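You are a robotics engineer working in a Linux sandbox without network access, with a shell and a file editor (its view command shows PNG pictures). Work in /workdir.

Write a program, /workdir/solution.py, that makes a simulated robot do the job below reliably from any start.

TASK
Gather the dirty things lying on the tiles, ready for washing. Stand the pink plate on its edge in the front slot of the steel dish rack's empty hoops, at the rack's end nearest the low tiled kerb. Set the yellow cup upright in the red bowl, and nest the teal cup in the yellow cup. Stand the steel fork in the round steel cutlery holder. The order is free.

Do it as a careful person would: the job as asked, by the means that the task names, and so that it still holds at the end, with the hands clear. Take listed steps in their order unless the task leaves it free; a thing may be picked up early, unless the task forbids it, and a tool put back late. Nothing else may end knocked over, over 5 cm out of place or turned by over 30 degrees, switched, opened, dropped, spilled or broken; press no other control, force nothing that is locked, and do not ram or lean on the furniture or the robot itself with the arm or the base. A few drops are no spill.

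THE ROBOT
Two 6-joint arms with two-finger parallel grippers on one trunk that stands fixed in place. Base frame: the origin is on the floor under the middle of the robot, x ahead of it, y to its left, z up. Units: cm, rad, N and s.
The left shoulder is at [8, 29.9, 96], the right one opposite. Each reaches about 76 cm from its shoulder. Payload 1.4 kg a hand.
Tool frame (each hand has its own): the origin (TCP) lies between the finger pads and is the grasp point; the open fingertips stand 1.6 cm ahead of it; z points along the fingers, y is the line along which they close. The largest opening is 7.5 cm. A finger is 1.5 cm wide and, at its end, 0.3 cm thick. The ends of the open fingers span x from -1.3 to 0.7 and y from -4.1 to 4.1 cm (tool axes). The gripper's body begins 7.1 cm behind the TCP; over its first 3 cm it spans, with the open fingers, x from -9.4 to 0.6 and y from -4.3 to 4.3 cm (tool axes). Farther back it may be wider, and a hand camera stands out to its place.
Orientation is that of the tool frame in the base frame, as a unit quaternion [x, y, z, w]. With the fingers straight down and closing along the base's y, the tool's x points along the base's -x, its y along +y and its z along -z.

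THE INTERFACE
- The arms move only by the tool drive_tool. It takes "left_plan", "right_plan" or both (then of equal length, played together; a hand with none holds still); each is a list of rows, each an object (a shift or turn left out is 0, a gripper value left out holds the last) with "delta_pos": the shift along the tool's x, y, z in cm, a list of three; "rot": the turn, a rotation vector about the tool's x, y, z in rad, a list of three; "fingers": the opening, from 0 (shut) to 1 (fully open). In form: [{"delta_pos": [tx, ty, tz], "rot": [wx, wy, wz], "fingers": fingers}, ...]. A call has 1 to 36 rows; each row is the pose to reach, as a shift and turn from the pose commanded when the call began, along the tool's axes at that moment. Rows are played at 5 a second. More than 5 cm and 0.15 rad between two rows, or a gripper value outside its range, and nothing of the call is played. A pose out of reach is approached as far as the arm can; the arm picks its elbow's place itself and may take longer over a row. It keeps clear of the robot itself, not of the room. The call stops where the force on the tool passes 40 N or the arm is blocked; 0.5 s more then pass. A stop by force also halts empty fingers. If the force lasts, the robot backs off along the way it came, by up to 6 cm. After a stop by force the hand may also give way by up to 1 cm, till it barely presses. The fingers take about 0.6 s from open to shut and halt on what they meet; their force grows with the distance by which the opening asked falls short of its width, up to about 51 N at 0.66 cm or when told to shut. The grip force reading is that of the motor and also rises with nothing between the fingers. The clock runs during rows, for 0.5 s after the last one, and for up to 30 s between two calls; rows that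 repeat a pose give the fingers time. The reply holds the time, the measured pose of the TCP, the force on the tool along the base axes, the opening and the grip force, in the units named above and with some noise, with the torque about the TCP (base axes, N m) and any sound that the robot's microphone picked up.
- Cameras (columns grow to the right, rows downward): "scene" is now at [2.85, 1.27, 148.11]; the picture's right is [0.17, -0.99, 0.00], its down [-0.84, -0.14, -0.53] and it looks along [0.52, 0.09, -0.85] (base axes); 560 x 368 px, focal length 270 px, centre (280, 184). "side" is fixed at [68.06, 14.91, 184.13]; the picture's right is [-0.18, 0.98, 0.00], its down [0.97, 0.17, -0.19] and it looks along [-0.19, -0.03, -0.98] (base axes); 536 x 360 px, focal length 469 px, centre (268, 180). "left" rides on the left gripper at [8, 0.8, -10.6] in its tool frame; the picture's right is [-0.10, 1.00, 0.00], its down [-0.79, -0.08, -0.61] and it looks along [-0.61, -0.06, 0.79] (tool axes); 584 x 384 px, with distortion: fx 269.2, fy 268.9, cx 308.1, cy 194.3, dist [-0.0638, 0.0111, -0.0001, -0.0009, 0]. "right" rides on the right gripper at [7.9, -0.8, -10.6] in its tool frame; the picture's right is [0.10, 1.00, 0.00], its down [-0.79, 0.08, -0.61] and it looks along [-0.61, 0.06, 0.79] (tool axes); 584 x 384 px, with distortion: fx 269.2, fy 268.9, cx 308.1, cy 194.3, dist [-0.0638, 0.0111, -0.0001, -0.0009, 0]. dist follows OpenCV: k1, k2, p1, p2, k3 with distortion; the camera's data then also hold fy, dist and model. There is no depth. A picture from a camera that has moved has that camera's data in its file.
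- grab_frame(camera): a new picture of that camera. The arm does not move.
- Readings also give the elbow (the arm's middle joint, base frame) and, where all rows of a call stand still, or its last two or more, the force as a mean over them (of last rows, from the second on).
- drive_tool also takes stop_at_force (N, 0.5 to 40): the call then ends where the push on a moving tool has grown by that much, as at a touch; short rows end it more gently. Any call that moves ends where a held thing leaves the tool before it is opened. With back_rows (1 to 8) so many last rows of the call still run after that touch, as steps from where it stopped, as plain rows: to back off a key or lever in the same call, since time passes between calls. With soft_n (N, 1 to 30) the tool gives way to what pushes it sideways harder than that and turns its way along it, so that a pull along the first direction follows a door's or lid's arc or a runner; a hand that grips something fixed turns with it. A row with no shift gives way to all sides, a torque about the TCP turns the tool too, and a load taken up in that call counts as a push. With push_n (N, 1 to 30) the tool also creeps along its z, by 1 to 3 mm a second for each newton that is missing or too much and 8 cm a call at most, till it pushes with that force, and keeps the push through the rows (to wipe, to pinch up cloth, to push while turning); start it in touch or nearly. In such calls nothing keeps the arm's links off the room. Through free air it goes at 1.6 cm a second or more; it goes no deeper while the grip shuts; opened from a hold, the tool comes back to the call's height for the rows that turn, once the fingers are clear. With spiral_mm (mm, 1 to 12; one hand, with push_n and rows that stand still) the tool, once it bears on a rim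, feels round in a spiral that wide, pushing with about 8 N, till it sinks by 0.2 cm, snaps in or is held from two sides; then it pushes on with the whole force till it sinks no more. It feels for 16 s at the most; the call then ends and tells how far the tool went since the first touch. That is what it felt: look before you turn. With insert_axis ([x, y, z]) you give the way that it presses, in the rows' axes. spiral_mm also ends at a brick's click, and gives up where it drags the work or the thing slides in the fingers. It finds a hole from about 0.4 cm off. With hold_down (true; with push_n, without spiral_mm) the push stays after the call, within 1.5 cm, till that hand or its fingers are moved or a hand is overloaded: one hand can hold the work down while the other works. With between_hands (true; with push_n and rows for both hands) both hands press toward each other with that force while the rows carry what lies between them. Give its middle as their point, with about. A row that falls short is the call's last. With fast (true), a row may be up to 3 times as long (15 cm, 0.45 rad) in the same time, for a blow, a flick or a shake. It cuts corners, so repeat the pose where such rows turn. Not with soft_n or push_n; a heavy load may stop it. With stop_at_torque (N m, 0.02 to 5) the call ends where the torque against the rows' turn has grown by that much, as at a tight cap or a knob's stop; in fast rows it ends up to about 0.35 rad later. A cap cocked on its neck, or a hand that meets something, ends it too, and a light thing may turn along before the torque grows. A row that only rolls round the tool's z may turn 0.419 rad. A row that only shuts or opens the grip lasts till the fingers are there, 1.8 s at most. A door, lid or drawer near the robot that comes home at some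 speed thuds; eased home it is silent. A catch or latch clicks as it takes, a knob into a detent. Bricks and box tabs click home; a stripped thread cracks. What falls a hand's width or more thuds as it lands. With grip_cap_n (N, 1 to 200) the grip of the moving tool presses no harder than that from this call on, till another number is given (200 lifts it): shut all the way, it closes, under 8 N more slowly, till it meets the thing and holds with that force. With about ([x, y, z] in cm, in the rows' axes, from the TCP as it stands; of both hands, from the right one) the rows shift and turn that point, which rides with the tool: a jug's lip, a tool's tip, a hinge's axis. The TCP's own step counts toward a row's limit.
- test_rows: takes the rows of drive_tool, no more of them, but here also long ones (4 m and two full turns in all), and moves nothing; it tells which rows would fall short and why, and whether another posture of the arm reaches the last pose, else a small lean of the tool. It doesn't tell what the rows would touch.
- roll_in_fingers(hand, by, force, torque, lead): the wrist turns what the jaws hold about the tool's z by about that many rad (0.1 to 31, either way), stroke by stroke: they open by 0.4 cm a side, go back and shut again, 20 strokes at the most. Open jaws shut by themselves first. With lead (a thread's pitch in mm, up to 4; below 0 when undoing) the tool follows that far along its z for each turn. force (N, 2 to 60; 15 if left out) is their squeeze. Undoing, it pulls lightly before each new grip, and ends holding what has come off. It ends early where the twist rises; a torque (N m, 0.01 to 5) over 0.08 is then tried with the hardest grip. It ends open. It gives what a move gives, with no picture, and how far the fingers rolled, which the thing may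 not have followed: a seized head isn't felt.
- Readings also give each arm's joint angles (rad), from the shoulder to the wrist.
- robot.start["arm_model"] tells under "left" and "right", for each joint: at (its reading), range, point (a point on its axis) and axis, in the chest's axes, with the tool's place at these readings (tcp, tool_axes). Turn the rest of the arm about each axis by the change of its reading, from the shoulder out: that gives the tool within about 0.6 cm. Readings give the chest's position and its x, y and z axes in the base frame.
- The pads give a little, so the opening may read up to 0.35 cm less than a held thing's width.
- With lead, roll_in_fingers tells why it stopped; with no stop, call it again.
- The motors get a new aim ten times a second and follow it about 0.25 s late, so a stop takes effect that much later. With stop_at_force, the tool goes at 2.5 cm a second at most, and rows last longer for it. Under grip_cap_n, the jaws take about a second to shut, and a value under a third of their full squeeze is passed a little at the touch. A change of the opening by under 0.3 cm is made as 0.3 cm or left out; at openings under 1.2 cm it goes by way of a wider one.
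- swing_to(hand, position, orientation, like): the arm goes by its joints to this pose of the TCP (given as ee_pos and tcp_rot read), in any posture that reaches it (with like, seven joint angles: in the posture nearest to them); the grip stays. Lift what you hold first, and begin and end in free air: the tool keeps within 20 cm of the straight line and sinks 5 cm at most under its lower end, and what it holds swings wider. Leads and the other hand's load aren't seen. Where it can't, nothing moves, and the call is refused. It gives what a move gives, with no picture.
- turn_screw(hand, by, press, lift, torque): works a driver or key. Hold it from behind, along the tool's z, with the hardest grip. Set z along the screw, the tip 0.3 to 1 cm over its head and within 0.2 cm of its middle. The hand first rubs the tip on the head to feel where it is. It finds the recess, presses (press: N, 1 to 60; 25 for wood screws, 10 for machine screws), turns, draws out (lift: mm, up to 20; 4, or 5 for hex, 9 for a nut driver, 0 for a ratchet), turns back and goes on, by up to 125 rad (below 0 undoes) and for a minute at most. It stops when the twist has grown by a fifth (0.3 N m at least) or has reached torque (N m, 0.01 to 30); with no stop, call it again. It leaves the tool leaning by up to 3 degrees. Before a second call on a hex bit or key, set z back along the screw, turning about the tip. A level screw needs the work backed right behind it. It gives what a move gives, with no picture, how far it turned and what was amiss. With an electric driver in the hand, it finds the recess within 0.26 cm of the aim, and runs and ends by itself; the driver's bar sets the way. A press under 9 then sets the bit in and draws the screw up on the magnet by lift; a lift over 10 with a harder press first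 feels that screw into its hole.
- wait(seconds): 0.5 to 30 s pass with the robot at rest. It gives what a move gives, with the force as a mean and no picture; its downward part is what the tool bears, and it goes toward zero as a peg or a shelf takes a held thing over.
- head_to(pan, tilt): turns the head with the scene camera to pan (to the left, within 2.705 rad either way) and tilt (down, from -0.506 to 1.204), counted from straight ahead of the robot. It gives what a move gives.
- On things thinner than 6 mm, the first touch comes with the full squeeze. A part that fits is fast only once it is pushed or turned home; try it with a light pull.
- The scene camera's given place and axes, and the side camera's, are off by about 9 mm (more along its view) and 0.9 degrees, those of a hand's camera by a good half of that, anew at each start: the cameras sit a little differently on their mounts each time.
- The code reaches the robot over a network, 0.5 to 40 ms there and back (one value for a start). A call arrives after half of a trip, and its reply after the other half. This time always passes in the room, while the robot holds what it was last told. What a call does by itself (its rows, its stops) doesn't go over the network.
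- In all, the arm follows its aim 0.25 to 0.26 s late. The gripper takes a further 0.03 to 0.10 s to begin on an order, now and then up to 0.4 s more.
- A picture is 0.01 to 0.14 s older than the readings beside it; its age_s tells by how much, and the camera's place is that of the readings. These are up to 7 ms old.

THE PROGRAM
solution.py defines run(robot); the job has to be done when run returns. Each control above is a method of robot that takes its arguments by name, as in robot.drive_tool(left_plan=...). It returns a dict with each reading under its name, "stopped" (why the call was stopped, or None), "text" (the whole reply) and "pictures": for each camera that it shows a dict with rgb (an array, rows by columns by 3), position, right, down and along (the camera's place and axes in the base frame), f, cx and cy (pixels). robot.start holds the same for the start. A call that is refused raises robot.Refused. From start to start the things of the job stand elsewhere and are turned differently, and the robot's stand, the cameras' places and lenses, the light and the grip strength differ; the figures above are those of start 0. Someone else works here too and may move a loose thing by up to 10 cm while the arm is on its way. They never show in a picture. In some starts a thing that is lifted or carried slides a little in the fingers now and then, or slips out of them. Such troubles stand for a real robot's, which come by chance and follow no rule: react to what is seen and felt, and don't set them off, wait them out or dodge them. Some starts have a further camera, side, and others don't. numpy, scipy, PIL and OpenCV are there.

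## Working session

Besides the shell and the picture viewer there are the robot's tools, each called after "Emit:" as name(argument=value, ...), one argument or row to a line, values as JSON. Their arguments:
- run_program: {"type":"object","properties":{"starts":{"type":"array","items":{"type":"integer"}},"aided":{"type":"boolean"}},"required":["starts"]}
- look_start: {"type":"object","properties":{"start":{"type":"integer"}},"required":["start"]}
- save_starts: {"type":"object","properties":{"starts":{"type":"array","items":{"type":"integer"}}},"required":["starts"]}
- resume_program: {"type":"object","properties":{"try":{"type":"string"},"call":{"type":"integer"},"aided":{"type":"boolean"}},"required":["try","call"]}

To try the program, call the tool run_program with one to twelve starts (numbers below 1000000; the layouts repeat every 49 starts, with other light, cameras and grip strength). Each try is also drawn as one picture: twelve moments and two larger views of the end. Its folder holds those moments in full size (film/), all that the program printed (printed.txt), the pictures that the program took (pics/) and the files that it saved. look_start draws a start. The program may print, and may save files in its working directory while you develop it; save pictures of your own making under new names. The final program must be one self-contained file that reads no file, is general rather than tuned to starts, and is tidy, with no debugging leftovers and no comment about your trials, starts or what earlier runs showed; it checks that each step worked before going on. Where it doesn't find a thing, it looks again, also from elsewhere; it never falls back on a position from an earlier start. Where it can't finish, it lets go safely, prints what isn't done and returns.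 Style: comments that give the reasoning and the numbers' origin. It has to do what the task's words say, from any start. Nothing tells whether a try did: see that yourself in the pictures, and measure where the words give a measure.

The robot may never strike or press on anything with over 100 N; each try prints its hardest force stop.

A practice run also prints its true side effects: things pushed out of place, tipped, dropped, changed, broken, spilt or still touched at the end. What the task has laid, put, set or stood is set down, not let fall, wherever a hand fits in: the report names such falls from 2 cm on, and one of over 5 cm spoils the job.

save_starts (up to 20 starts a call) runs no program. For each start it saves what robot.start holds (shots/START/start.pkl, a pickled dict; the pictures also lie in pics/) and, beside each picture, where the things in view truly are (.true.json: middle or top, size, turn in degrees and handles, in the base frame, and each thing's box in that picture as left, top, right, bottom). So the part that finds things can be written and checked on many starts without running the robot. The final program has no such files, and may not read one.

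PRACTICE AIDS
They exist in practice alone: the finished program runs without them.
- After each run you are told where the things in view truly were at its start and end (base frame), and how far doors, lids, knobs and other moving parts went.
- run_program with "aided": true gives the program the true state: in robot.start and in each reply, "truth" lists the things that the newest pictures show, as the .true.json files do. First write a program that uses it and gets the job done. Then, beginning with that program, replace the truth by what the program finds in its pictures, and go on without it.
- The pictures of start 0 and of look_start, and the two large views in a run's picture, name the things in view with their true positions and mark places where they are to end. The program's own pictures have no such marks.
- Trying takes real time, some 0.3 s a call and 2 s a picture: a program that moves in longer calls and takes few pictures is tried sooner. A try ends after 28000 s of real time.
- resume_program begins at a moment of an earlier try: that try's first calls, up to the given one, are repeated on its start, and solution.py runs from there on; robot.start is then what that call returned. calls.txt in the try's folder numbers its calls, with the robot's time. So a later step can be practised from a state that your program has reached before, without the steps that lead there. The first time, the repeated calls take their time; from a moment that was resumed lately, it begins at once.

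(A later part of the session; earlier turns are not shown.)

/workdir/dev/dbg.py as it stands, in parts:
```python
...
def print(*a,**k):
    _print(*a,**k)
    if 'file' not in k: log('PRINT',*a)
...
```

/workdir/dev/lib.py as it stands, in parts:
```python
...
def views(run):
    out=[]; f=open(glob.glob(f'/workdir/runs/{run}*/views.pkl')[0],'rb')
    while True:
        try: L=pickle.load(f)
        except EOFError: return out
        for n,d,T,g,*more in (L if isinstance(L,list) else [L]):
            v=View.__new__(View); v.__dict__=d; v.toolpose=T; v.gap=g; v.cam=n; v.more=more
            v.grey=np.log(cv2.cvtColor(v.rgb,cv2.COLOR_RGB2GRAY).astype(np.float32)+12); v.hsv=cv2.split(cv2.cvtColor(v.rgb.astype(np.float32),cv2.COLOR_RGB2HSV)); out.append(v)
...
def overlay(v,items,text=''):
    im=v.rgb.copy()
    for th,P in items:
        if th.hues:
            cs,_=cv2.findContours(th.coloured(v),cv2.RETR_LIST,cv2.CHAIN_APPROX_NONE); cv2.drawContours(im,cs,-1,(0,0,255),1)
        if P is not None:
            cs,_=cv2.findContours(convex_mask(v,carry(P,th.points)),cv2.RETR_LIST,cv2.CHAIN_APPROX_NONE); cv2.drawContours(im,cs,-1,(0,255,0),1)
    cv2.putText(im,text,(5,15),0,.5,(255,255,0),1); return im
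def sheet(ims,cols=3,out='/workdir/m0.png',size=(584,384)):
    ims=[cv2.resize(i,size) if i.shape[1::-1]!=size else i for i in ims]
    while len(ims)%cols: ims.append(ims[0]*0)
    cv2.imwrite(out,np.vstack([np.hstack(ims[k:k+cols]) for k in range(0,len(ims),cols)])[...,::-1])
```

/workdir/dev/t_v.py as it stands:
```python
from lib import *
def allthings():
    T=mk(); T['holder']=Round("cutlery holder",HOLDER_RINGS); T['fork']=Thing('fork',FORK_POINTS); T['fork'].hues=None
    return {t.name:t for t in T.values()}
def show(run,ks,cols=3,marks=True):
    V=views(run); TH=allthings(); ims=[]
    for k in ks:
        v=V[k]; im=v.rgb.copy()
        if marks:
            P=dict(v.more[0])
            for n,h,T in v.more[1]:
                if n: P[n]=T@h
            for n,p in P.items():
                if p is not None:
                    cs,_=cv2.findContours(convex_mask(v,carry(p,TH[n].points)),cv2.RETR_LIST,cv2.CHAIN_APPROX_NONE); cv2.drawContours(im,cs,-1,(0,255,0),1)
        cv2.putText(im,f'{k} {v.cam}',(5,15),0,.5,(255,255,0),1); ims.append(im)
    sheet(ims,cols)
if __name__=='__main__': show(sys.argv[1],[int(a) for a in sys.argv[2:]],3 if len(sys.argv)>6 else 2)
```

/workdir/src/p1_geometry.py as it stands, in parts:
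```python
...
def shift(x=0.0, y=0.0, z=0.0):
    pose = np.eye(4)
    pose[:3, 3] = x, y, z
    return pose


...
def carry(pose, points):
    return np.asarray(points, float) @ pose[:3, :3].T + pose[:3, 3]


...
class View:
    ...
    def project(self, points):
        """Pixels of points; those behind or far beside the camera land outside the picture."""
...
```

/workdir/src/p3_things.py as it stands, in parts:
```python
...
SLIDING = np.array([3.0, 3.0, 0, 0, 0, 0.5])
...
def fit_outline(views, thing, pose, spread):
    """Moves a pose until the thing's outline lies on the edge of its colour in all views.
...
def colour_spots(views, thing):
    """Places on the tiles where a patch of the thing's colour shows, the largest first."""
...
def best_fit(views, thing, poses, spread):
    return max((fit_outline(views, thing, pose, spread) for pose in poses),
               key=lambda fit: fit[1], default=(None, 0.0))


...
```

Emit:
run_program(
  starts=[0,7,12,13,34,36],
  aided=true,
)

```text
start 0: the program crashed; ended at 197 s after 107 calls; force stops 0; side effects: none; picture: runs/012_start0/film.png
truly, at the start (base frame, cm): pink plate middle [45.9, 31.4, 76.7], turned -47.0 degrees; left front plate slot top [72.2, 46.6, 84.5], turned -47.0 degrees; yellow cup middle [63.2, 20.2, 79.0], turned -47.0 degrees; dirty bowl top [27.0, 19.3, 76.0], turned -37.0 degrees; teal cup middle [53.2, 13.5, 79.0], turned -90.0 degrees; dirty cup top [63.2, 20.2, 75.6], turned -47.0 degrees; fork middle [55.3, -11.5, 76.1], turned 115.0 degrees; spoon holder top [69.0, 5.0, 75.4], turned -97.0 degrees; red bowl middle [27.0, 19.3, 78.2], turned -37.0 degrees
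truly, at the end (base frame, cm): pink plate middle [72.8, 46.6, 95.2], turned -50.0 degrees; left front plate slot top [72.2, 46.6, 84.5], turned -47.0 degrees; yellow cup middle [26.4, 19.9, 80.0], turned -113.0 degrees; dirty bowl top [27.0, 19.3, 76.0], turned -37.0 degrees; teal cup middle [26.4, 19.9, 84.5], turned -139.0 degrees; dirty cup top [26.4, 19.9, 76.6], turned -113.0 degrees; fork middle [55.3, -11.5, 76.1], turned 115.0 degrees; spoon holder top [69.0, 5.0, 75.4], turned -97.0 degrees; steel spoon holder middle [69.0, 5.0, 80.8], turned -97.0 degrees; blue scouring sponge middle [81.8, 12.9, 75.9]; small white bowl middle [89.5, 27.8, 92.6], turned 54.0 degrees; mint green pan middle [88.2, 27.4, 88.8], turned -165.0 degrees; green plate middle [84.6, 40.4, 90.6], turned 45.0 degrees; green bowl middle [87.5, 38.0, 93.5], turned 45.0 degrees; small white plate middle [83.5, 41.4, 89.1], turned 47.0 degrees; wooden spatula middle [88.0, 37.4, 84.6], turned -134.0 degrees
teal cup: the teal cup is not where it was
teal cup: no arm can take the teal cup and bring it to its place
Traceback (most recent call last):
  File "solution.py", line 1705, in run
    try: _run(robot)
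         ~~~~^^^^^^^
  File "solution.py", line 1621, in run
    undone = Job(robot).work()
  File "solution.py", line 1612, in work
    steps[thing][0]()
    ~~~~~~~~~~~~~~~^^
  File "solution.py", line 1713, in _sf2
    if not hasattr(self,'_once'): self._once=1; self.look_into_holder()
                                                ~~~~~~~~~~~~~~~~~~~~~^^
  File "solution.py", line 1113, in look_into_holder
    return pose is not None and floor_covered(view, pose) > 1.0
                                ~~~~~~~~~~~~~^^^^^^^^^^^^
  File "solution.py", line 1710, in floor_covered
    r=_fc(v,p); log('  COVERED',r,'eye',carry(inverse(p),v.pose[:3,3])); return r
  File "solution.py", line 572, in floor_covered
    grey = view.sample(view.grey, carry(pose, floor[np.linalg.norm(at_rim[:, :2], axis=1) < 4.2]))
  File "solution.py", line 196, in sample
    return lookup(image, self.project(points))
  File "solution.py", line 202, in lookup
    values = cv2.remap(image, padded, None, cv2.INTER_LINEAR, borderValue=(np.nan,) * 4)
cv2.error: OpenCV(4.12.0) /io/opencv/modules/imgproc/src/imgwarp.cpp:1703: error: (-215:Assertion failed) !_map1.empty() in function 'remap'

start 7: the program ran to its end; ended at 333 s after 149 calls; force stops 0; side effects: dirty cup tipped; picture: runs/012_start7/film.png
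truly, at the start (base frame, cm): pink plate middle [51.5, 11.7, 76.7], turned 3.0 degrees; left front plate slot top [77.9, 2.8, 84.5], turned -92.0 degrees; yellow cup middle [52.9, -9.5, 79.0], turned -92.0 degrees; dirty bowl top [27.0, 10.1, 76.0], turned 162.0 degrees; teal cup middle [42.3, -8.9, 79.0], turned 110.0 degrees; dirty cup top [52.9, -9.5, 75.6], turned -92.0 degrees; fork middle [23.3, -18.7, 76.1], turned 66.0 degrees; spoon holder top [46.5, -21.2, 75.4], turned -92.0 degrees; steel spoon holder middle [46.5, -21.2, 80.8], turned -92.0 degrees; red bowl middle [27.0, 10.1, 78.2], turned 162.0 degrees; blue scouring sponge middle [60.9, -27.7, 75.9]
truly, at the end (base frame, cm): pink plate middle [78.3, 2.3, 95.1], turned -99.0 degrees; left front plate slot top [77.9, 2.8, 84.5], turned -92.0 degrees; yellow cup middle [38.8, -1.7, 78.4], turned -105.0 degrees; dirty bowl top [27.0, 10.1, 76.0], turned 162.0 degrees; teal cup middle [42.4, -9.0, 79.0], turned 110.0 degrees; dirty cup top [42.0, -2.5, 77.9], turned -105.0 degrees; fork middle [43.6, -20.1, 83.9], turned -22.0 degrees; spoon holder top [46.4, -21.2, 75.4], turned -92.0 degrees; big wash pot middle [39.7, -58.6, 81.3], turned -105.0 degrees; steel wok turner middle [48.7, -55.1, 85.1], turned -160.0 degrees
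truly, parts that move: blue tap lever turns from 0 (shut) to 90 (open) degrees: 0 at the start, 0 to 0 on the way, 0 at the end
yellow cup: the right arm was stopped: stopped in row 5 (right hand): the held thing left the tool; the commanded pose is now the measured one
yellow cup: no arm can take the yellow cup and bring it to its place
yellow cup: no arm can take the yellow cup and bring it to its place
yellow cup: no arm can take the yellow cup and bring it to its place
yellow cup: no arm can take the yellow cup and bring it to its place
yellow cup: no arm can take the yellow cup and bring it to its place
yellow cup: no arm can take the yellow cup and bring it to its place
yellow cup: no arm can take the yellow cup and bring it to its place
Not done: yellow cup, teal cup

start 12: the program crashed; ended at 181 s after 97 calls; force stops 0; side effects: none; picture: runs/012_start12/film.png
truly, at the start (base frame, cm): pink plate middle [44.6, 38.9, 76.7], turned -45.0 degrees; left front plate slot top [70.2, 55.1, 84.5], turned -45.0 degrees; yellow cup middle [60.8, 25.8, 79.0], turned -49.0 degrees; dirty bowl top [32.4, 21.3, 76.0], turned 137.0 degrees; teal cup middle [51.1, 20.0, 79.0], turned 149.0 degrees; dirty cup top [60.8, 25.8, 75.6], turned -49.0 degrees; fork middle [59.7, -0.6, 76.1], turned -150.0 degrees; spoon holder top [66.6, 15.7, 75.4], turned -45.0 degrees; red bowl middle [32.4, 21.3, 78.2], turned 137.0 degrees
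truly, at the end (base frame, cm): pink plate middle [71.2, 55.7, 94.6], turned -106.0 degrees; left front plate slot top [70.2, 55.1, 84.5], turned -45.0 degrees; yellow cup middle [32.6, 21.1, 80.0], turned -127.0 degrees; dirty bowl top [32.4, 21.3, 76.0], turned 137.0 degrees; teal cup middle [32.6, 21.1, 84.5], turned 156.0 degrees; dirty cup top [32.6, 21.1, 76.6], turned -127.0 degrees; fork middle [59.7, -0.6, 76.1], turned -150.0 degrees; spoon holder top [66.6, 15.7, 75.4], turned -45.0 degrees; steel spoon holder middle [66.6, 15.7, 80.8], turned -45.0 degrees; blue scouring sponge middle [81.2, 21.9, 75.9]; red bowl middle [32.4, 21.3, 78.2], turned 137.0 degrees; small white bowl middle [88.3, 37.1, 92.6], turned 56.0 degrees; mint green pan middle [87.0, 36.6, 88.8], turned -162.0 degrees; green plate middle [82.8, 49.4, 90.5], turned 48.0 degrees; small white plate middle [81.7, 50.5, 89.1], turned 49.0 degrees; green bowl middle [85.9, 47.2, 93.5], turned 48.0 degrees
teal cup: the teal cup is not where it was
teal cup: the teal cup is not where it was
Traceback (most recent call last):
  File "solution.py", line 1705, in run
    try: _run(robot)
         ~~~~^^^^^^^
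  File "solution.py", line 1621, in run
    undone = Job(robot).work()
  File "solution.py", line 1612, in work
    steps[thing][0]()
    ~~~~~~~~~~~~~~~^^
  File "solution.py", line 1713, in _sf2
    if not hasattr(self,'_once'): self._once=1; self.look_into_holder()
                                                ~~~~~~~~~~~~~~~~~~~~~^^
  File "solution.py", line 1113, in look_into_holder
    return pose is not None and floor_covered(view, pose) > 1.0
                                ~~~~~~~~~~~~~^^^^^^^^^^^^
  File "solution.py", line 1710, in floor_covered
    r=_fc(v,p); log('  COVERED',r,'eye',carry(inverse(p),v.pose[:3,3])); return r
  File "solution.py", line 572, in floor_covered
    grey = view.sample(view.grey, carry(pose, floor[np.linalg.norm(at_rim[:, :2], axis=1) < 4.2]))
  File "solution.py", line 196, in sample
    return lookup(image, self.project(points))
  File "solution.py", line 202, in lookup
    values = cv2.remap(image, padded, None, cv2.INTER_LINEAR, borderValue=(np.nan,) * 4)
cv2.error: OpenCV(4.12.0) /io/opencv/modules/imgproc/src/imgwarp.cpp:1703: error: (-215:Assertion failed) !_map1.empty() in function 'remap'

start 13: the program crashed; ended at 168 s after 96 calls; force stops 0; side effects: none; picture: runs/012_start13/film.png
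truly, at the start (base frame, cm): pink plate middle [49.6, 22.7, 76.7], turned 36.0 degrees; left front plate slot top [76.1, 34.3, 84.5], turned -52.0 degrees; yellow cup middle [65.0, 8.7, 79.0], turned -52.0 degrees; dirty bowl top [32.0, 8.5, 76.0], turned -38.0 degrees; teal cup middle [52.1, -2.5, 79.0], turned -35.0 degrees; dirty cup top [65.0, 8.7, 75.6], turned -52.0 degrees; fork middle [51.1, -13.6, 76.1], turned -54.0 degrees; spoon holder top [72.9, -11.6, 75.4], turned -163.0 degrees; steel spoon holder middle [72.9, -11.6, 80.8], turned -163.0 degrees; red bowl middle [32.0, 8.5, 78.2], turned -38.0 degrees; plaster chip middle [36.8, 75.8, 75.1], turned 18.0 degrees
truly, at the end (base frame, cm): pink plate middle [77.1, 34.9, 94.4], turned -27.0 degrees; left front plate slot top [76.1, 34.3, 84.5], turned -52.0 degrees; yellow cup middle [32.2, 8.5, 80.0], turned -107.0 degrees; dirty bowl top [32.0, 8.5, 76.0], turned -38.0 degrees; teal cup middle [32.2, 8.5, 84.9], turned -20.0 degrees; dirty cup top [32.2, 8.5, 76.6], turned -107.0 degrees; fork middle [51.1, -13.6, 76.1], turned -54.0 degrees; spoon holder top [72.9, -11.6, 75.4], turned -163.0 degrees; steel spoon holder middle [72.9, -11.6, 80.8], turned -163.0 degrees; steel wok turner middle [91.4, -28.8, 85.1], turned -119.0 degrees; blue scouring sponge middle [82.9, -0.1, 75.9]; big wash pot middle [86.8, -37.3, 81.3], turned -65.0 degrees; red bowl middle [32.0, 8.5, 78.2], turned -38.0 degrees; small white bowl middle [91.8, 14.1, 92.6], turned 49.0 degrees
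teal cup: the teal cup is not where it was
Traceback (most recent call last):
  File "solution.py", line 1705, in run
    try: _run(robot)
         ~~~~^^^^^^^
  File "solution.py", line 1621, in run
    undone = Job(robot).work()
  File "solution.py", line 1612, in work
    steps[thing][0]()
    ~~~~~~~~~~~~~~~^^
  File "solution.py", line 1713, in _sf2
    if not hasattr(self,'_once'): self._once=1; self.look_into_holder()
                                                ~~~~~~~~~~~~~~~~~~~~~^^
  File "solution.py", line 1113, in look_into_holder
    return pose is not None and floor_covered(view, pose) > 1.0
                                ~~~~~~~~~~~~~^^^^^^^^^^^^
  File "solution.py", line 1710, in floor_covered
    r=_fc(v,p); log('  COVERED',r,'eye',carry(inverse(p),v.pose[:3,3])); return r
  File "solution.py", line 572, in floor_covered
    grey = view.sample(view.grey, carry(pose, floor[np.linalg.norm(at_rim[:, :2], axis=1) < 4.2]))
  File "solution.py", line 196, in sample
    return lookup(image, self.project(points))
  File "solution.py", line 202, in lookup
    values = cv2.remap(image, padded, None, cv2.INTER_LINEAR, borderValue=(np.nan,) * 4)
cv2.error: OpenCV(4.12.0) /io/opencv/modules/imgproc/src/imgwarp.cpp:1703: error: (-215:Assertion failed) !_map1.empty() in function 'remap'

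start 34: the program ran to its end; ended at 950 s after 477 calls; force stops 0; side effects: dirty bowl tipped; dirty cup tipped; dirty cup tipped; dirty bowl was pushed out of place; picture: runs/012_start34/film.png
truly, at the start (base frame, cm): pink plate middle [53.7, -37.0, 76.7], turned 146.0 degrees; left front plate slot top [68.7, -59.9, 84.5], turned -132.0 degrees; yellow cup middle [41.7, -53.1, 79.0], turned -132.0 degrees; dirty bowl top [39.7, -16.6, 76.0], turned 62.0 degrees; teal cup middle [23.5, -50.9, 79.0], turned 147.0 degrees; dirty cup top [41.7, -53.1, 75.6], turned -132.0 degrees; fork middle [9.2, -46.7, 76.1], turned -121.0 degrees; spoon holder top [22.4, -66.5, 75.4], turned 140.0 degrees; red bowl middle [39.7, -16.6, 78.2], turned 62.0 degrees; steel spoon holder middle [22.4, -66.5, 80.8], turned 140.0 degrees
truly, at the end (base frame, cm): pink plate middle [69.5, -60.9, 94.6], turned -117.0 degrees; left front plate slot top [68.7, -59.9, 84.5], turned -132.0 degrees; yellow cup middle [30.6, -26.8, 79.0], turned -50.0 degrees; dirty bowl top [37.6, -18.6, 79.6], turned 71.0 degrees; teal cup middle [27.1, -29.7, 78.6], turned 134.0 degrees; dirty cup top [33.2, -24.6, 79.3], turned -50.0 degrees; fork middle [8.4, -42.4, 76.1], turned -138.0 degrees; spoon holder top [22.4, -66.5, 75.4], turned 140.0 degrees; steel spoon holder middle [22.4, -66.5, 80.8], turned 140.0 degrees; blue scouring sponge middle [35.9, -72.2, 75.9]; steel wok turner middle [7.4, -85.3, 84.4], turned 162.0 degrees; red bowl middle [36.3, -20.0, 80.8], turned 71.0 degrees; big wash pot middle [-0.6, -82.9, 81.3], turned -143.0 degrees
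teal cup: the teal cup is not where it was
teal cup: the teal cup is not where it was
fork: the right arm was stopped: stopped in row 3 (right hand): the arm was blocked (forearm on something outside); the commanded pose is now the measured one
fork: the fingers missed the fork
clearing up: the right arm was stopped: stopped in row 4 (right hand): the arm was blocked; the commanded pose is now the measured one
fork: the fingers missed the fork
teal cup: the teal cup is not where it was
fork: the fingers missed the fork
teal cup: the teal cup is not where it was
fork: the fingers missed the fork
teal cup: the teal cup is not where it was
fork: the fingers missed the fork
teal cup: the teal cup is not where it was
yellow cup: no arm can take the yellow cup and bring it to its place
yellow cup: no arm can take the yellow cup and bring it to its place
yellow cup: no arm can take the yellow cup and bring it to its place
pink plate: no arm can take the pink plate and bring it to its place
yellow cup: no arm can take the yellow cup and bring it to its place
yellow cup: no arm can take the yellow cup and bring it to its place
yellow cup: no arm can take the yellow cup and bring it to its place
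yellow cup: no arm can take the yellow cup and bring it to its place
fork: the right arm was stopped: stopped in row 5 (right hand): the held thing left the tool; the commanded pose is now the measured one
fork: the fork is not where it was
pink plate: no arm can take the pink plate and bring it to its place
pink plate: no arm can take the pink plate and bring it to its place
Not done: yellow cup, teal cup, fork

start 36: the program ran to its end; ended at 257 s after 142 calls; force stops 0; side effects: none; picture: runs/012_start36/film.png
truly, at the start (base frame, cm): pink plate middle [49.2, 11.8, 76.7], turned 7.0 degrees; left front plate slot top [74.7, 6.3, 84.5], turned -91.0 degrees; yellow cup middle [49.9, -6.5, 79.0], turned -91.0 degrees; dirty bowl top [26.2, 16.8, 76.0], turned -100.0 degrees; teal cup middle [36.3, -7.3, 79.0], turned -57.0 degrees; dirty cup top [49.9, -6.5, 75.6], turned -91.0 degrees; fork middle [26.5, -26.5, 76.1], turned -12.0 degrees; spoon holder top [44.6, -23.6, 75.4], turned 178.0 degrees; red bowl middle [26.2, 16.8, 78.2], turned -100.0 degrees; steel spoon holder middle [44.6, -23.6, 80.8], turned 178.0 degrees
truly, at the end (base frame, cm): pink plate middle [75.9, 6.1, 94.4], turned 115.0 degrees; left front plate slot top [74.7, 6.3, 84.5], turned -91.0 degrees; yellow cup middle [25.2, 18.1, 80.0], turned 10.0 degrees; dirty bowl top [26.2, 16.8, 76.0], turned -100.0 degrees; teal cup middle [25.2, 18.1, 84.5], turned -93.0 degrees; dirty cup top [25.2, 18.1, 76.6], turned 10.0 degrees; fork middle [41.8, -21.4, 84.2], turned -19.0 degrees; spoon holder top [44.8, -22.9, 75.4], turned 170.0 degrees; red bowl middle [26.2, 16.8, 78.2], turned -100.0 degrees; steel spoon holder middle [44.8, -22.9, 80.8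], turned 170.0 degrees; steel wok turner middle [46.5, -52.2, 85.1], turned -159.0 degrees; big wash pot middle [37.6, -55.8, 81.3], turned -104.0 degrees; blue scouring sponge middle [58.2, -24.6, 75.9]
teal cup: the teal cup is not where it was
teal cup: the teal cup is not where it was
All four things are in their places.
```

```bash
cd /workdir; for s in 0 12 13 36; do echo == $s; grep -n -B7 -A1 "^!refit" runs/012_start$s/log.txt | cut -c1-150; done
```

```text
== 0
129-  look 13 right sd 0.19
130->reach_for right teal cup 
131-   t=111.3 right 10 rows at [-45.9    8.44  88.58] err [-0.11 -0.14  0.88] 0.9 deg F [-6.  -7.3 -0.5] gap 4.0 0.1 slack 0.40  
132-      TRUE yellow cup [-52.69  11.35  80.  ] tilt 0 yaw -155 [76.0, 84.0] 
133-      TRUE teal cup [-52.69  11.35  84.5 ] tilt 3 yaw -181 [80.3, 88.7] 
134-  look 14 right sd 0.23
135->refit  teal cup
136:!refit: the teal cup is not where it was
137-!reach_for: the teal cup is not where it was
== 12
97-     fork ([-46.9, -31.7, 75.0], 166, 0) 
98->nest_teal
99->calibrate left 
100->reach_for left teal cup 
101-   t=78.7 left 17 rows at [-43.3    2.77  87.98] err [0.58 0.23 0.28] 1.2 deg F [ 0.2 -0.2  2.3] gap 3.96 0.0 slack 0.76  
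102-  look 9 left sd 0.13
103->refit  teal cup
104:!refit: the teal cup is not where it was
105-!reach_for: the teal cup is not where it was
--
143-     fork ([-46.8, -31.8, 75.0], 167, 0) 
144->nest_teal
145->calibrate left 
146->reach_for left teal cup 
147-   t=116.4 left 20 rows at [-43.88   1.63  87.99] err [-0.06 -0.09  0.29] 1.0 deg F [1.8 0.1 1.8] gap 4.0 0.0 slack 0.65  
148-  look 14 left sd 0.12
149->refit  teal cup
150:!refit: the teal cup is not where it was
151-!reach_for: the teal cup is not where it was
== 13
165-     fork ([-49.5, -22.5, 75.0], -92, 0) 
166->nest_teal
167->calibrate left 
168->reach_for left teal cup 
169-   t=147.7 left 17 rows at [-44.08   4.15  88.4 ] err [ 0.24 -0.25  0.7 ] 1.3 deg F [-2.8  2.6  1. ] gap 4.05 0.1 slack 0.85  
170-  look 21 left sd 0.12
171->refit  teal cup
172:!refit: the teal cup is not where it was
173-!reach_for: the teal cup is not where it was
== 36
208->calibrate right 
209->reach_for right teal cup 
210-   t=188.2 right 22 rows at [-42.51  12.16  88.46] err [ 0.29 -0.23  0.76] 1.0 deg F [-5.4 -7.8 -0.5] gap 3.98 0.0 slack 0.54  
211-      TRUE yellow cup [-47.78   9.86  80.  ] tilt 0 yaw -0 [76.0, 84.0] 
212-      TRUE teal cup [-47.78   9.86  84.5 ] tilt 4 yaw -103 [80.2, 88.8] 
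213-  look 24 right sd 0.19
214->refit  teal cup
215:!refit: the teal cup is not where it was
216-!reach_for: the teal cup is not where it was
--
274->calibrate right 
275->reach_for right teal cup 
276-   t=245.7 right 21 rows at [-43.32  12.64  87.82] err [-0.03 -0.19  0.12] 1.7 deg F [0.7 0.3 0.5] gap 4.05 0.0 slack 0.51  
277-      TRUE yellow cup [-48.68  10.35  80.  ] tilt 0 yaw 11 [76.0, 84.0] 
278-      TRUE teal cup [-48.68  10.35  84.5 ] tilt 3 yaw -92 [80.2, 88.8] 
279-  look 31 right sd 0.19
280->refit  teal cup
281:!refit: the teal cup is not where it was
282-!reach_for: the teal cup is not where it was
```

```bash
cd /workdir/dev && cat > t_nest.py <<'E'
from t_v import *
TH=allthings(); teal=TH['teal cup']; ims=[]
for run in ('012_start0','012_start12','012_start13','012_start36','012_start34','010_start1'):
    V=views(run)
    for k,v in enumerate(V):
        P=v.more[0]
        if v.cam=='scene' and P['teal cup'] is not None and P['teal cup'][2,3]>79:
            g=shift(*P['red bowl'][:2,3],80.5)
            a=fit_outline([v],teal,g,SLIDING/2); b=best_fit([v],teal,[shift(*s,75) for s in colour_spots([v],teal)],SLIDING)
            print(run,k,'goal',a[0][:3,3],round(a[1],2),'tiles',b[0][:3,3],round(b[1],2))
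            im=overlay(v,[(teal,a[0])]); c=v.project(carry(g,teal.middle)); ims.append(cv2.resize(cv2.getRectSubPix(im,(100,100),tuple(map(float,c))),(300,300),interpolation=cv2.INTER_NEAREST))
sheet(ims[:10],5,size=(300,300))
E
python3 t_nest.py
```

```text
012_start0 9 goal [-51.38  10.86  80.5 ] 0.77 tiles [-48.54  10.78  75.  ] 0.77
012_start0 11 goal [-51.38  10.85  80.5 ] 0.77 tiles [-48.53  10.76  75.  ] 0.78
012_start0 20 goal [-51.65  11.5   80.5 ] 0.77 tiles [-48.99  11.5   75.  ] 0.81
012_start12 8 goal [-50.07   2.53  80.5 ] 0.83 tiles [-47.31   1.86  75.  ] 0.99
012_start12 13 goal [-50.04   2.52  80.5 ] 0.88 tiles [-47.32   1.87  75.  ] 0.96
012_start12 20 goal [-50.33   2.6   80.5 ] 0.79 tiles [-47.38   1.84  75.  ] 1.0
012_start13 15 goal [-49.84   6.65  80.5 ] 0.84 tiles [-47.69   5.55  75.  ] 0.74
012_start13 20 goal [-50.02   6.76  80.5 ] 0.8 tiles [-47.65   5.49  75.  ] 0.82
012_start36 12 goal [-48.29  10.23  80.5 ] 0.78 tiles [-46.28  12.11  75.  ] 0.76
012_start36 18 goal [-48.28  10.23  80.5 ] 0.79 tiles [-46.3   12.13  75.  ] 0.77
012_start36 23 goal [-48.28  10.23  80.5 ] 0.79 tiles [-46.29  12.12  75.  ] 0.8
012_start36 28 goal [-48.57  10.28  80.5 ] 0.81 tiles [-46.71  12.23  75.  ] 0.79
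012_start36 30 goal [-48.61  10.26  80.5 ] 0.78 tiles [-46.73  12.2   75.  ] 0.81
012_start34 20 goal [-51.12  13.02  80.5 ] 0.79 tiles [-47.77  14.89  75.  ] 0.89
012_start34 31 goal [-51.09  13.01  80.5 ] 0.79 tiles [-47.75  14.91  75.  ] 0.89
012_start34 53 goal [-51.12  13.01  80.5 ] 0.79 tiles [-47.8   14.89  75.  ] 0.91
012_start34 62 goal [-51.13  12.99  80.5 ] 0.79 tiles [-47.79  14.9   75.  ] 0.88
012_start34 72 goal [-51.11  13.01  80.5 ] 0.79 tiles [-47.81  14.91  75.  ] 0.91
012_start34 87 goal [-51.11  10.2   80.5 ] 0.0 tiles [-51.8   -7.73  75.  ] 0.29
012_start34 112 goal [-50.91  10.34  80.5 ] 0.0 tiles [-51.81  -7.69  75.  ] 0.29
012_start34 131 goal [-50.94  10.34  80.5 ] 0.0 tiles [-51.83  -7.81  75.  ] 0.29
012_start34 145 goal [-50.91  10.33  80.5 ] 0.0 tiles [-51.79  -7.72  75.  ] 0.3
010_start1 12 goal [-50.01  14.17  80.5 ] 0.71 tiles [-47.71  16.26  75.  ] 0.79
010_start1 14 goal [-50.01  14.16  80.5 ] 0.67 tiles [-47.75  16.26  75.  ] 0.82
010_start1 16 goal [-49.99  14.16  80.5 ] 0.68 tiles [-47.67  16.25  75.  ] 0.83
010_start1 18 goal [-50.    14.14  80.5 ] 0.66 tiles [-47.73  16.24  75.  ] 0.86
010_start1 23 goal [-50.01  14.14  80.5 ] 0.66 tiles [-47.72  16.25  75.  ] 0.83
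010_start1 25 goal [-50.02  14.15  80.5 ] 0.67 tiles [-47.68  16.23  75.  ] 0.77
010_start1 27 goal [-50.02  14.15  80.5 ] 0.69 tiles [-47.71  16.25  75.  ] 0.83
010_start1 29 goal [-50.    14.16  80.5 ] 0.7 tiles [-47.7   16.26  75.  ] 0.79
010_start1 31 goal [-50.01  14.15  80.5 ] 0.67 tiles [-47.71  16.24  75.  ] 0.81
010_start1 37 goal [-50.03  14.15  80.5 ] 0.68 tiles [-47.74  16.25  75.  ] 0.71
010_start1 44 goal [-50.01  14.15  80.5 ] 0.66 tiles [-47.7   16.23  75.  ] 0.79
010_start1 52 goal [-50.01  14.16  80.5 ] 0.7 tiles [-47.74  16.24  75.  ] 0.79
```

View /workdir/m0.png

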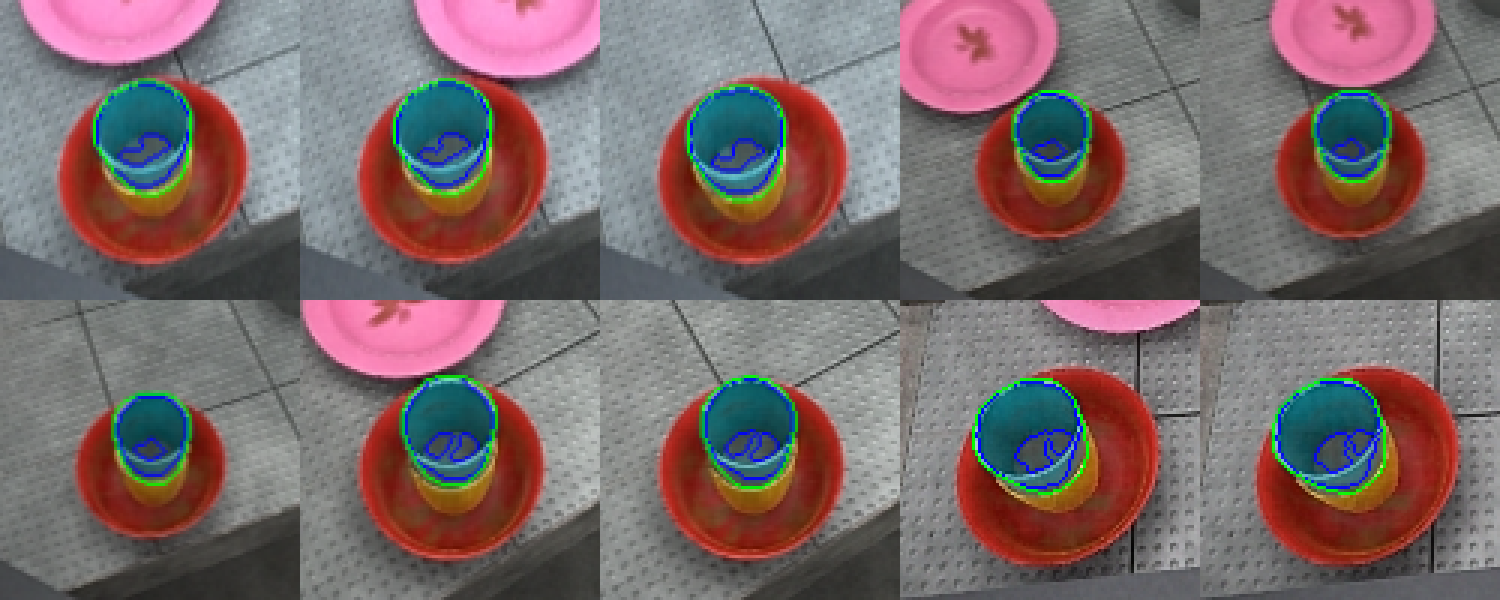

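```bash
cd /workdir && sed -n 1,75p runs/012_start7/log.txt | cut -c1-200; grep -n "yellow cup (" runs/012_start7/log.txt
```

```text
>survey
   t=5.3 left 12 rows at [-67.39  42.81 102.27] err [-0.07  0.01 -0.04] 0.3 deg F [-0.1 -1.1 -2.3] gap 7.5 0.0 slack 0.09  
   t=7.5 right 8 rows at [-52.52 -46.62 102.51] err [ 0.1  -0.01  0.2 ] 0.6 deg F [ 4.4 -0.5  3.2] gap 7.5 0.0 slack 0.07  
      TRUE pink plate [-27.37   6.61  76.7 ] tilt 0 yaw 5 [75.0, 78.5] 
      TRUE yellow cup [-25.07 -14.51  79.  ] tilt 0 yaw -90 [75.0, 83.0] 
      TRUE teal cup [-35.69 -14.36  79.  ] tilt 0 yaw 112 [75.0, 83.0] 
      TRUE fork [-54.26 -24.95  76.1 ] tilt 0 yaw 68 [75.0, 77.2] 
      TRUE steel spoon holder [-30.97 -26.47  80.8 ] tilt 0 yaw -90 [75.0, 86.5] 
  overview 0
     red bowl ([-51.3, 5.3, 75.0], -1, 0) 
     teal cup ([-35.2, -13.1, 75.0], -6, 0) 
     yellow cup ([-24.5, -13.2, 75.0], 11, 0) 
     pink plate ([-27.0, 7.8, 75.0], 1, 0) 
     cutlery holder ([-30.4, -25.4, 75.0], 0, 0) 
     fork ([-54.3, -24.4, 75.0], 69, 0) 
>set_yellow
>calibrate right 
   t=12.5 right 16 rows at [-39.11 -14.42  90.35] err [-0.41 -0.13  0.26] 0.5 deg F [-3.9 -3.  -0.5] gap 7.5 0.1 slack 0.44  
      TRUE red bowl [-51.78   3.98  78.2 ] tilt 0 yaw 164 [75.0, 81.5] 
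  look 1 right sd 0.30
   t=15.1 right 8 rows at [-39.79  -8.39  87.37] err [ 0.14  0.25 -0.68] 0.6 deg F [4.6 4.5 1. ] gap 7.5 0.0 slack 0.75  
  look 2 right sd 0.36
   t=17.4 right 8 rows at [-46.1  -27.27  88.52] err [0.24 0.19 0.47] 1.0 deg F [3.4 3.8 0.6] gap 7.5 0.3 slack 0.43  
  look 3 right sd 0.36
   t=19.1 right 5 rows at [-44.29 -14.62  88.13] err [-0.23 -0.39  0.07] 0.8 deg F [-2.8 -6.5 -1.7] gap 7.5 0.1 slack 0.93  
  look 4 right sd 0.21
   t=20.9 right 6 rows at [-44.12  -8.72  90.14] err [0.07 0.06 0.05] 0.7 deg F [-1.9 -1.2  0.1] gap 7.5 0.0 slack 0.46  
  look 5 right sd 0.18
>reach_for right yellow cup 
   t=22.7 right 6 rows at [-26.86 -10.88  87.48] err [-0.08 -0.29 -0.22] 0.9 deg F [-12.1  -5.   -1.1] gap 4.0 0.0 slack 0.41  
  look 6 right sd 0.21
>refit  yellow cup
     -> [-24.77 -13.38  75.41] 11
   t=23.9 right 2 rows at [-26.56 -10.51  86.29] err [0.5  0.22 0.48] 0.7 deg F [5.5 3.1 0.9] gap 4.0 0.0 slack 0.43  
   t=24.6 right 1 rows at [-27.28 -10.93  85.1 ] err [-0.21 -0.19 -0.7 ] 0.8 deg F [4.8 1.6 0. ] gap 4.0 0.0 slack 0.45  
   t=25.3 right 1 rows at [-27.13 -10.82  85.37] err [-0.07 -0.08 -0.43] 0.6 deg F [-5.4 -2.8 -1.3] gap 4.0 0.2 slack 0.44  
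   t=26.0 right 1 rows at [-27.17 -10.72  85.55] err [-0.1   0.01 -0.26] 0.7 deg F [-3.3 -1.2 -1.1] gap 4.0 0.1 slack 0.44  
   t=27.1 right 3 rows at [-26.7  -10.48  83.91] err [0.36 0.26 1.31] 1.6 deg F [1.8 1.3 1.5] gap 4.0 0.1 slack 0.48  
   t=30.4 fingers 0 -> 0.36 23.5 [-26.66 -10.45  83.92] F [-0.3  0.7  2.8]  
>lift right yellow cup 
   t=31.9 right 5 rows at [-27.16 -10.74  87.02] err [-0.5  -0.29 -1.9 ] 2.2 deg F [-4.8 -2.7 -3.3] gap 0.36 24.0 slack 0.42  
   t=33.9 right 14 rows at [-31.74  -2.78  90.09] err [22.93 -7.19 -1.61] 37.9 deg F [1.9 2.3 1.6] gap 0.07 0.0 slack 0.41 stopped in row 5 (right hand): the held thing left the tool; the commanded po
!set_yellow: the right arm was stopped: stopped in row 5 (right hand): the held thing left the tool; the commanded pose is now the measured one
PRINT yellow cup: the right arm was stopped: stopped in row 5 (right hand): the held thing left the tool; the commanded pose is now the measured one
>recover
>let_go right 
   t=35.0 fingers 3 -> 2.96 0.0 [-31.72  -2.76  90.14] F [-3.5 -1.9 -0.6]  
>back_out right
   t=36.8 right 6 rows at [-33.14  -4.86  94.67] err [-0.15 -0.09 -0.98] 1.1 deg F [-0.9  0.6 -2.4] gap 2.96 0.1 slack 0.40  
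   t=37.5 right 1 rows at [-32.9   -4.78  95.88] err [ 0.09 -0.01  0.22] 0.1 deg F [ 0.9  0.8 -1.6] gap 2.96 0.0 slack 0.39  
>survey
   t=47.0 right 37 rows at [-62.7  -55.16 102.01] err [-0.01 -0.01 -0.1 ] 0.4 deg F [-1.   5.9 -4.6] gap 2.96 0.1 slack 0.09  
      TRUE yellow cup [-39.49  -7.31  78.4 ] tilt 80 yaw -103 [73.7, 83.1] 
  overview 7
>look_at  
>calibrate left 
   t=53.2 left 27 rows at [-43.57  -3.83  94.41] err [-0.29  0.4   0.05] 0.2 deg F [-2.4  2.3 -1.2] gap 7.5 0.1 slack 0.59  
  look 8 left sd 0.26
   t=55.3 left 5 rows at [-34.63   4.06  94.61] err [ 0.34 -0.16  0.25] 0.4 deg F [-6.9  2.9 -2.2] gap 7.5 0.1 slack 0.38  
  look 9 left sd 0.20
   t=56.5 left 3 rows at [-40.11  -1.74  93.81] err [ 0.06 -0.09 -0.15] 0.6 deg F [-7.4  7.8 -3.6] gap 7.5 0.0 slack 0.23  
  look 10 left sd 0.17
   t=63.3 left 27 rows at [-67.68  44.37 102.34] err [-0.1   0.16  0.28] 0.8 deg F [1.8 2.2 1.6] gap 7.5 0.1 slack 0.09  
     red bowl ([-51.3, 5.3, 75.0], -1, 0) 
     teal cup ([-35.0, -13.2, 75.0], 3, 0) 
     yellow cup ([-35.2, -6.5, 78.4], 139, 80) 
     pink plate ([-27.0, 7.8, 75.0], -3, 0) 
     cutlery holder ([-30.4, -25.4, 75.0], 0, 0) 
     fork ([-54.0, -23.9, 75.0], 68, 0) 
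>set_yellow
!set_yellow: no arm can take the yellow cup and bring it to its place
PRINT yellow cup: no arm can take the yellow cup and bring it to its place
>recover
>survey
  overview 11
12:     yellow cup ([-24.5, -13.2, 75.0], 11, 0) 
66:     yellow cup ([-35.2, -6.5, 78.4], 139, 80) 
83:     yellow cup ([-35.2, -6.6, 78.4], 109, 80) 
100:     yellow cup ([-35.2, -6.5, 78.5], 143, 81) 
163:     yellow cup ([-35.2, -6.6, 78.5], -128, 81) 
204:     yellow cup ([-35.2, -6.5, 78.4], 126, 80) 
252:     yellow cup ([-35.2, -6.5, 78.5], -119, 81) 
269:     yellow cup ([-35.2, -6.5, 78.4], 104, 81) 
286:     yellow cup ([-35.2, -6.6, 78.4], 91, 80) 
303:     yellow cup ([-35.2, -6.5, 78.4], 161, 81) 
320:     yellow cup ([-35.2, -6.6, 78.4], 117, 80) 
337:     yellow cup ([-35.2, -6.5, 78.4], 152, 81) 
```

```bash
cd /workdir && n=$(grep -n "forearm on" runs/012_start34/log.txt | head -1 | cut -d: -f1); sed -n $((n-22)),$((n+75))p runs/012_start34/log.txt | cut -c1-190
```

```text
     red bowl ([-50.9, 12.2, 75.0], -14, 0) 
     teal cup ([-47.8, 14.9, 75.0], -22, 0) 
     yellow cup ([-51.0, 13.1, 75.0], 13, 0) PLACED
     pink plate ([1.1, -0.2, 94.7], 2, 66) PLACED
     cutlery holder ([-29.4, -36.0, 75.0], 0, 0) 
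     fork ([-53.1, -29.7, 75.0], -77, 0) 
>look_at 
>calibrate right 
   t=206.6 right 12 rows at [-31.7  -37.14  94.06] err [-0.21  0.12  0.61] 0.7 deg F [0.2 0.  0.4] gap 4.53 0.0 slack 0.41  
  look 34 right sd 0.07
  COVERED 6.53 eye [-8.02 -7.24 29.28]
>stand_fork
>move_fork  
>calibrate right 
>reach_for right fork 
   t=212.6 right 21 rows at [-52.69 -31.38  83.57] err [ 0.11 -0.43  0.07] 1.5 deg F [-0.1 -0.1  0.7] gap 3.23 0.1 slack 0.50  
  look 35 right sd 0.13
>refit  fork
     -> [-52.98 -31.15  75.  ] -79
   t=214.2 right 5 rows at [-52.81 -32.01  78.59] err [-0.07  0.37  0.09] 0.2 deg F [0.8 2.1 3.2] gap 3.23 0.1 slack 0.67  
   t=214.9 right 1 rows at [-52.63 -32.48  78.36] err [ 0.11 -0.1  -0.14] 0.4 deg F [ 0.7 -0.1  0.9] gap 3.23 0.0 slack 0.67  
   t=216.2 right 4 rows at [-52.55 -32.74  77.73] err [ 0.18 -0.37  1.83] 1.2 deg F [ 2.7 10.  13.7] gap 3.23 0.0 slack 0.70  
   t=217.5 right 3 rows at [-52.45 -32.89  77.41] err [ 0.29 -0.51  1.52] 1.7 deg F [-0.2  0.5  2.4] gap 3.23 0.0 slack 0.71 stopped in row 3 (right hand): the arm was blocked (forearm on so
!move_fork: the right arm was stopped: stopped in row 3 (right hand): the arm was blocked (forearm on something outside); the commanded pose is now the measured one
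!stand_fork: the right arm was stopped: stopped in row 3 (right hand): the arm was blocked (forearm on something outside); the commanded pose is now the measured one
PRINT fork: the right arm was stopped: stopped in row 3 (right hand): the arm was blocked (forearm on something outside); the commanded pose is now the measured one
>recover
>back_out right
   t=219.2 right 6 rows at [-52.12 -34.99  82.14] err [-0.15  0.72 -0.55] 1.7 deg F [ 1.4  0.1 -3.9] gap 3.23 0.0 slack 0.48  
   t=219.9 right 1 rows at [-51.88 -35.88  82.61] err [ 0.09 -0.17 -0.08] 0.5 deg F [ 1.4 -0.5 -2.3] gap 3.23 0.1 slack 0.48  
>survey
   t=222.5 right 10 rows at [-48.22 -28.84 101.57] err [-0.12 -0.15 -0.25] 0.8 deg F [-0.7 -0.7 -1.7] gap 3.23 0.1 slack 0.10  
  overview 36
>look_at  
>calibrate right 
   t=225.8 right 12 rows at [-31.55 -37.1   94.19] err [-0.06  0.16  0.74] 0.6 deg F [-4.   6.9 -2.7] gap 3.23 0.1 slack 0.41  
  look 37 right sd 0.07
>look_at  
>calibrate right 
   t=229.6 right 14 rows at [-50.21 -34.11  92.73] err [ 0.38 -0.28 -0.49] 1.0 deg F [ 2.1 -3.7  1. ] gap 3.23 0.0 slack 0.19  
  look 38 right sd 0.08
   t=231.2 right 4 rows at [-48.23 -28.69 101.75] err [-0.13 -0.   -0.06] 0.9 deg F [-1.1  0.2 -2.6] gap 3.23 0.1 slack 0.08  
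     red bowl ([-50.9, 12.2, 75.0], 1, 0) 
     teal cup ([-47.8, 14.9, 75.0], -4, 0) 
     yellow cup ([-51.0, 13.1, 75.0], -2, 0) PLACED
     pink plate ([1.2, -0.2, 94.8], 2, 66) PLACED
     cutlery holder ([-29.4, -36.0, 75.0], 0, 0) 
     fork ([-53.2, -29.9, 75.0], -77, 0) 
>stand_fork
>move_fork  
>calibrate right 
>reach_for right fork 
   t=234.4 right 9 rows at [-52.85 -31.22  83.95] err [ 0.07 -0.07  0.45] 0.9 deg F [-0.6 -1.   1.9] gap 3.23 0.0 slack 0.49  
  look 39 right sd 0.11
>refit  fork
     -> [-52.98 -30.98  75.  ] -79
   t=236.1 right 5 rows at [-52.85 -31.79  78.52] err [-0.11  0.42  0.02] 0.8 deg F [2.3 2.5 1.9] gap 3.23 0.0 slack 0.66  
   t=236.8 right 1 rows at [-52.61 -32.2   78.37] err [ 0.12  0.01 -0.13] 0.3 deg F [0.8 2.2 1.3] gap 3.23 0.0 slack 0.67  
   t=238.1 right 4 rows at [-52.66 -32.39  77.19] err [ 0.08 -0.19  1.29] 0.6 deg F [0.8 2.4 9.8] gap 3.22 0.0 slack 0.71  
   t=239.0 right 2 rows at [-52.63 -32.3   77.09] err [ 0.11 -0.09  1.19] 0.2 deg F [ 0.7  5.8 20.3] gap 3.21 0.1 slack 0.71  
   t=240.1 fingers 0 -> 1.66 58.5 [-52.86 -31.71  77.41] F [-2.3 -0.4 19.2]  
!move_fork: the fingers missed the fork
!stand_fork: the fingers missed the fork
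PRINT fork: the fingers missed the fork
>recover
   t=241.3 fingers 3 -> 2.94 0.0 [-52.79 -31.83  77.06] F [-3.4 -3.9 15.4]  
>back_out right
   t=242.8 right 5 rows at [-53.92 -31.41  80.29] err [-1.74  3.66 -1.79] 7.3 deg F [ 3.7  4.5 -6.5] gap 2.96 0.0 slack 0.47  
   t=244.0 right 4 rows at [-53.42 -33.31  82.03] err [-1.25  1.75 -0.05] 3.5 deg F [0.3 0.8 1.3] gap 2.96 0.1 slack 0.43 stopped in row 4 (right hand): the arm was blocked; the commanded po
!back_out: the right arm was stopped: stopped in row 4 (right hand): the arm was blocked; the commanded pose is now the measured one
PRINT clearing up: the right arm was stopped: stopped in row 4 (right hand): the arm was blocked; the commanded pose is now the measured one
>back_out right
   t=245.6 right 5 rows at [-52.51 -36.61  86.11] err [ 0.1   0.16 -0.75] 0.7 deg F [ 0.4 -0.4 -2.7] gap 2.96 0.1 slack 0.21  
>survey
   t=248.3 right 11 rows at [-48.02 -28.75 101.8 ] err [ 0.06 -0.06 -0.01] 0.1 deg F [-1.1 -0.3 -1.8] gap 2.96 0.2 slack 0.09  
  overview 40
>look_at  
>calibrate right 
   t=251.6 right 12 rows at [-32.13 -37.07  94.24] err [-0.64  0.19  0.78] 0.5 deg F [-2.4  6.6 -1.8] gap 2.96 0.1 slack 0.40  
  look 41 right sd 0.06
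>look_at  
>calibrate right 
   t=255.5 right 14 rows at [-49.94 -34.2   92.65] err [ 0.64 -0.57 -0.57] 1.2 deg F [ 1.6 -6.3  0. ] gap 2.96 0.1 slack 0.19  
  look 42 right sd 0.07
   t=257.1 right 4 rows at [-48.27 -28.57 101.71] err [-0.18  0.11 -0.09] 0.8 deg F [-1.6 -1.8  0.8] gap 2.96 0.1 slack 0.08  
     red bowl ([-50.9, 12.2, 75.0], -4, 0) 
     teal cup ([-47.8, 14.9, 75.0], -19, 0) 
     yellow cup ([-51.0, 13.0, 75.0], -13, 0) PLACED
     pink plate ([1.2, -0.2, 94.8], 3, 67) PLACED
     cutlery holder ([-29.6, -36.0, 75.0], 0, 0) 
     fork ([-53.1, -29.6, 75.0], -80, 0) 
>stand_fork
>move_fork  
>calibrate right 
>reach_for right fork 
   t=260.8 right 10 rows at [-52.73 -30.93  83.99] err [ 0.19 -0.13  0.49] 1.4 deg F [0.9 0.2 1.5] gap 3.26 0.0 slack 0.51  
  look 43 right sd 0.11
>refit  fork
```

```bash
cd /workdir/dev && python3 t_v.py 012_start34 34 35 36 38 39 43; ls ../runs/012_start34/film | head -30
```

```text
00_0s.png
01_49s.png
02_114s.png
03_189s.png
04_262s.png
05_365s.png
06_496s.png
07_565s.png
08_632s.png
09_711s.png
10_841s.png
11_950s.png
```

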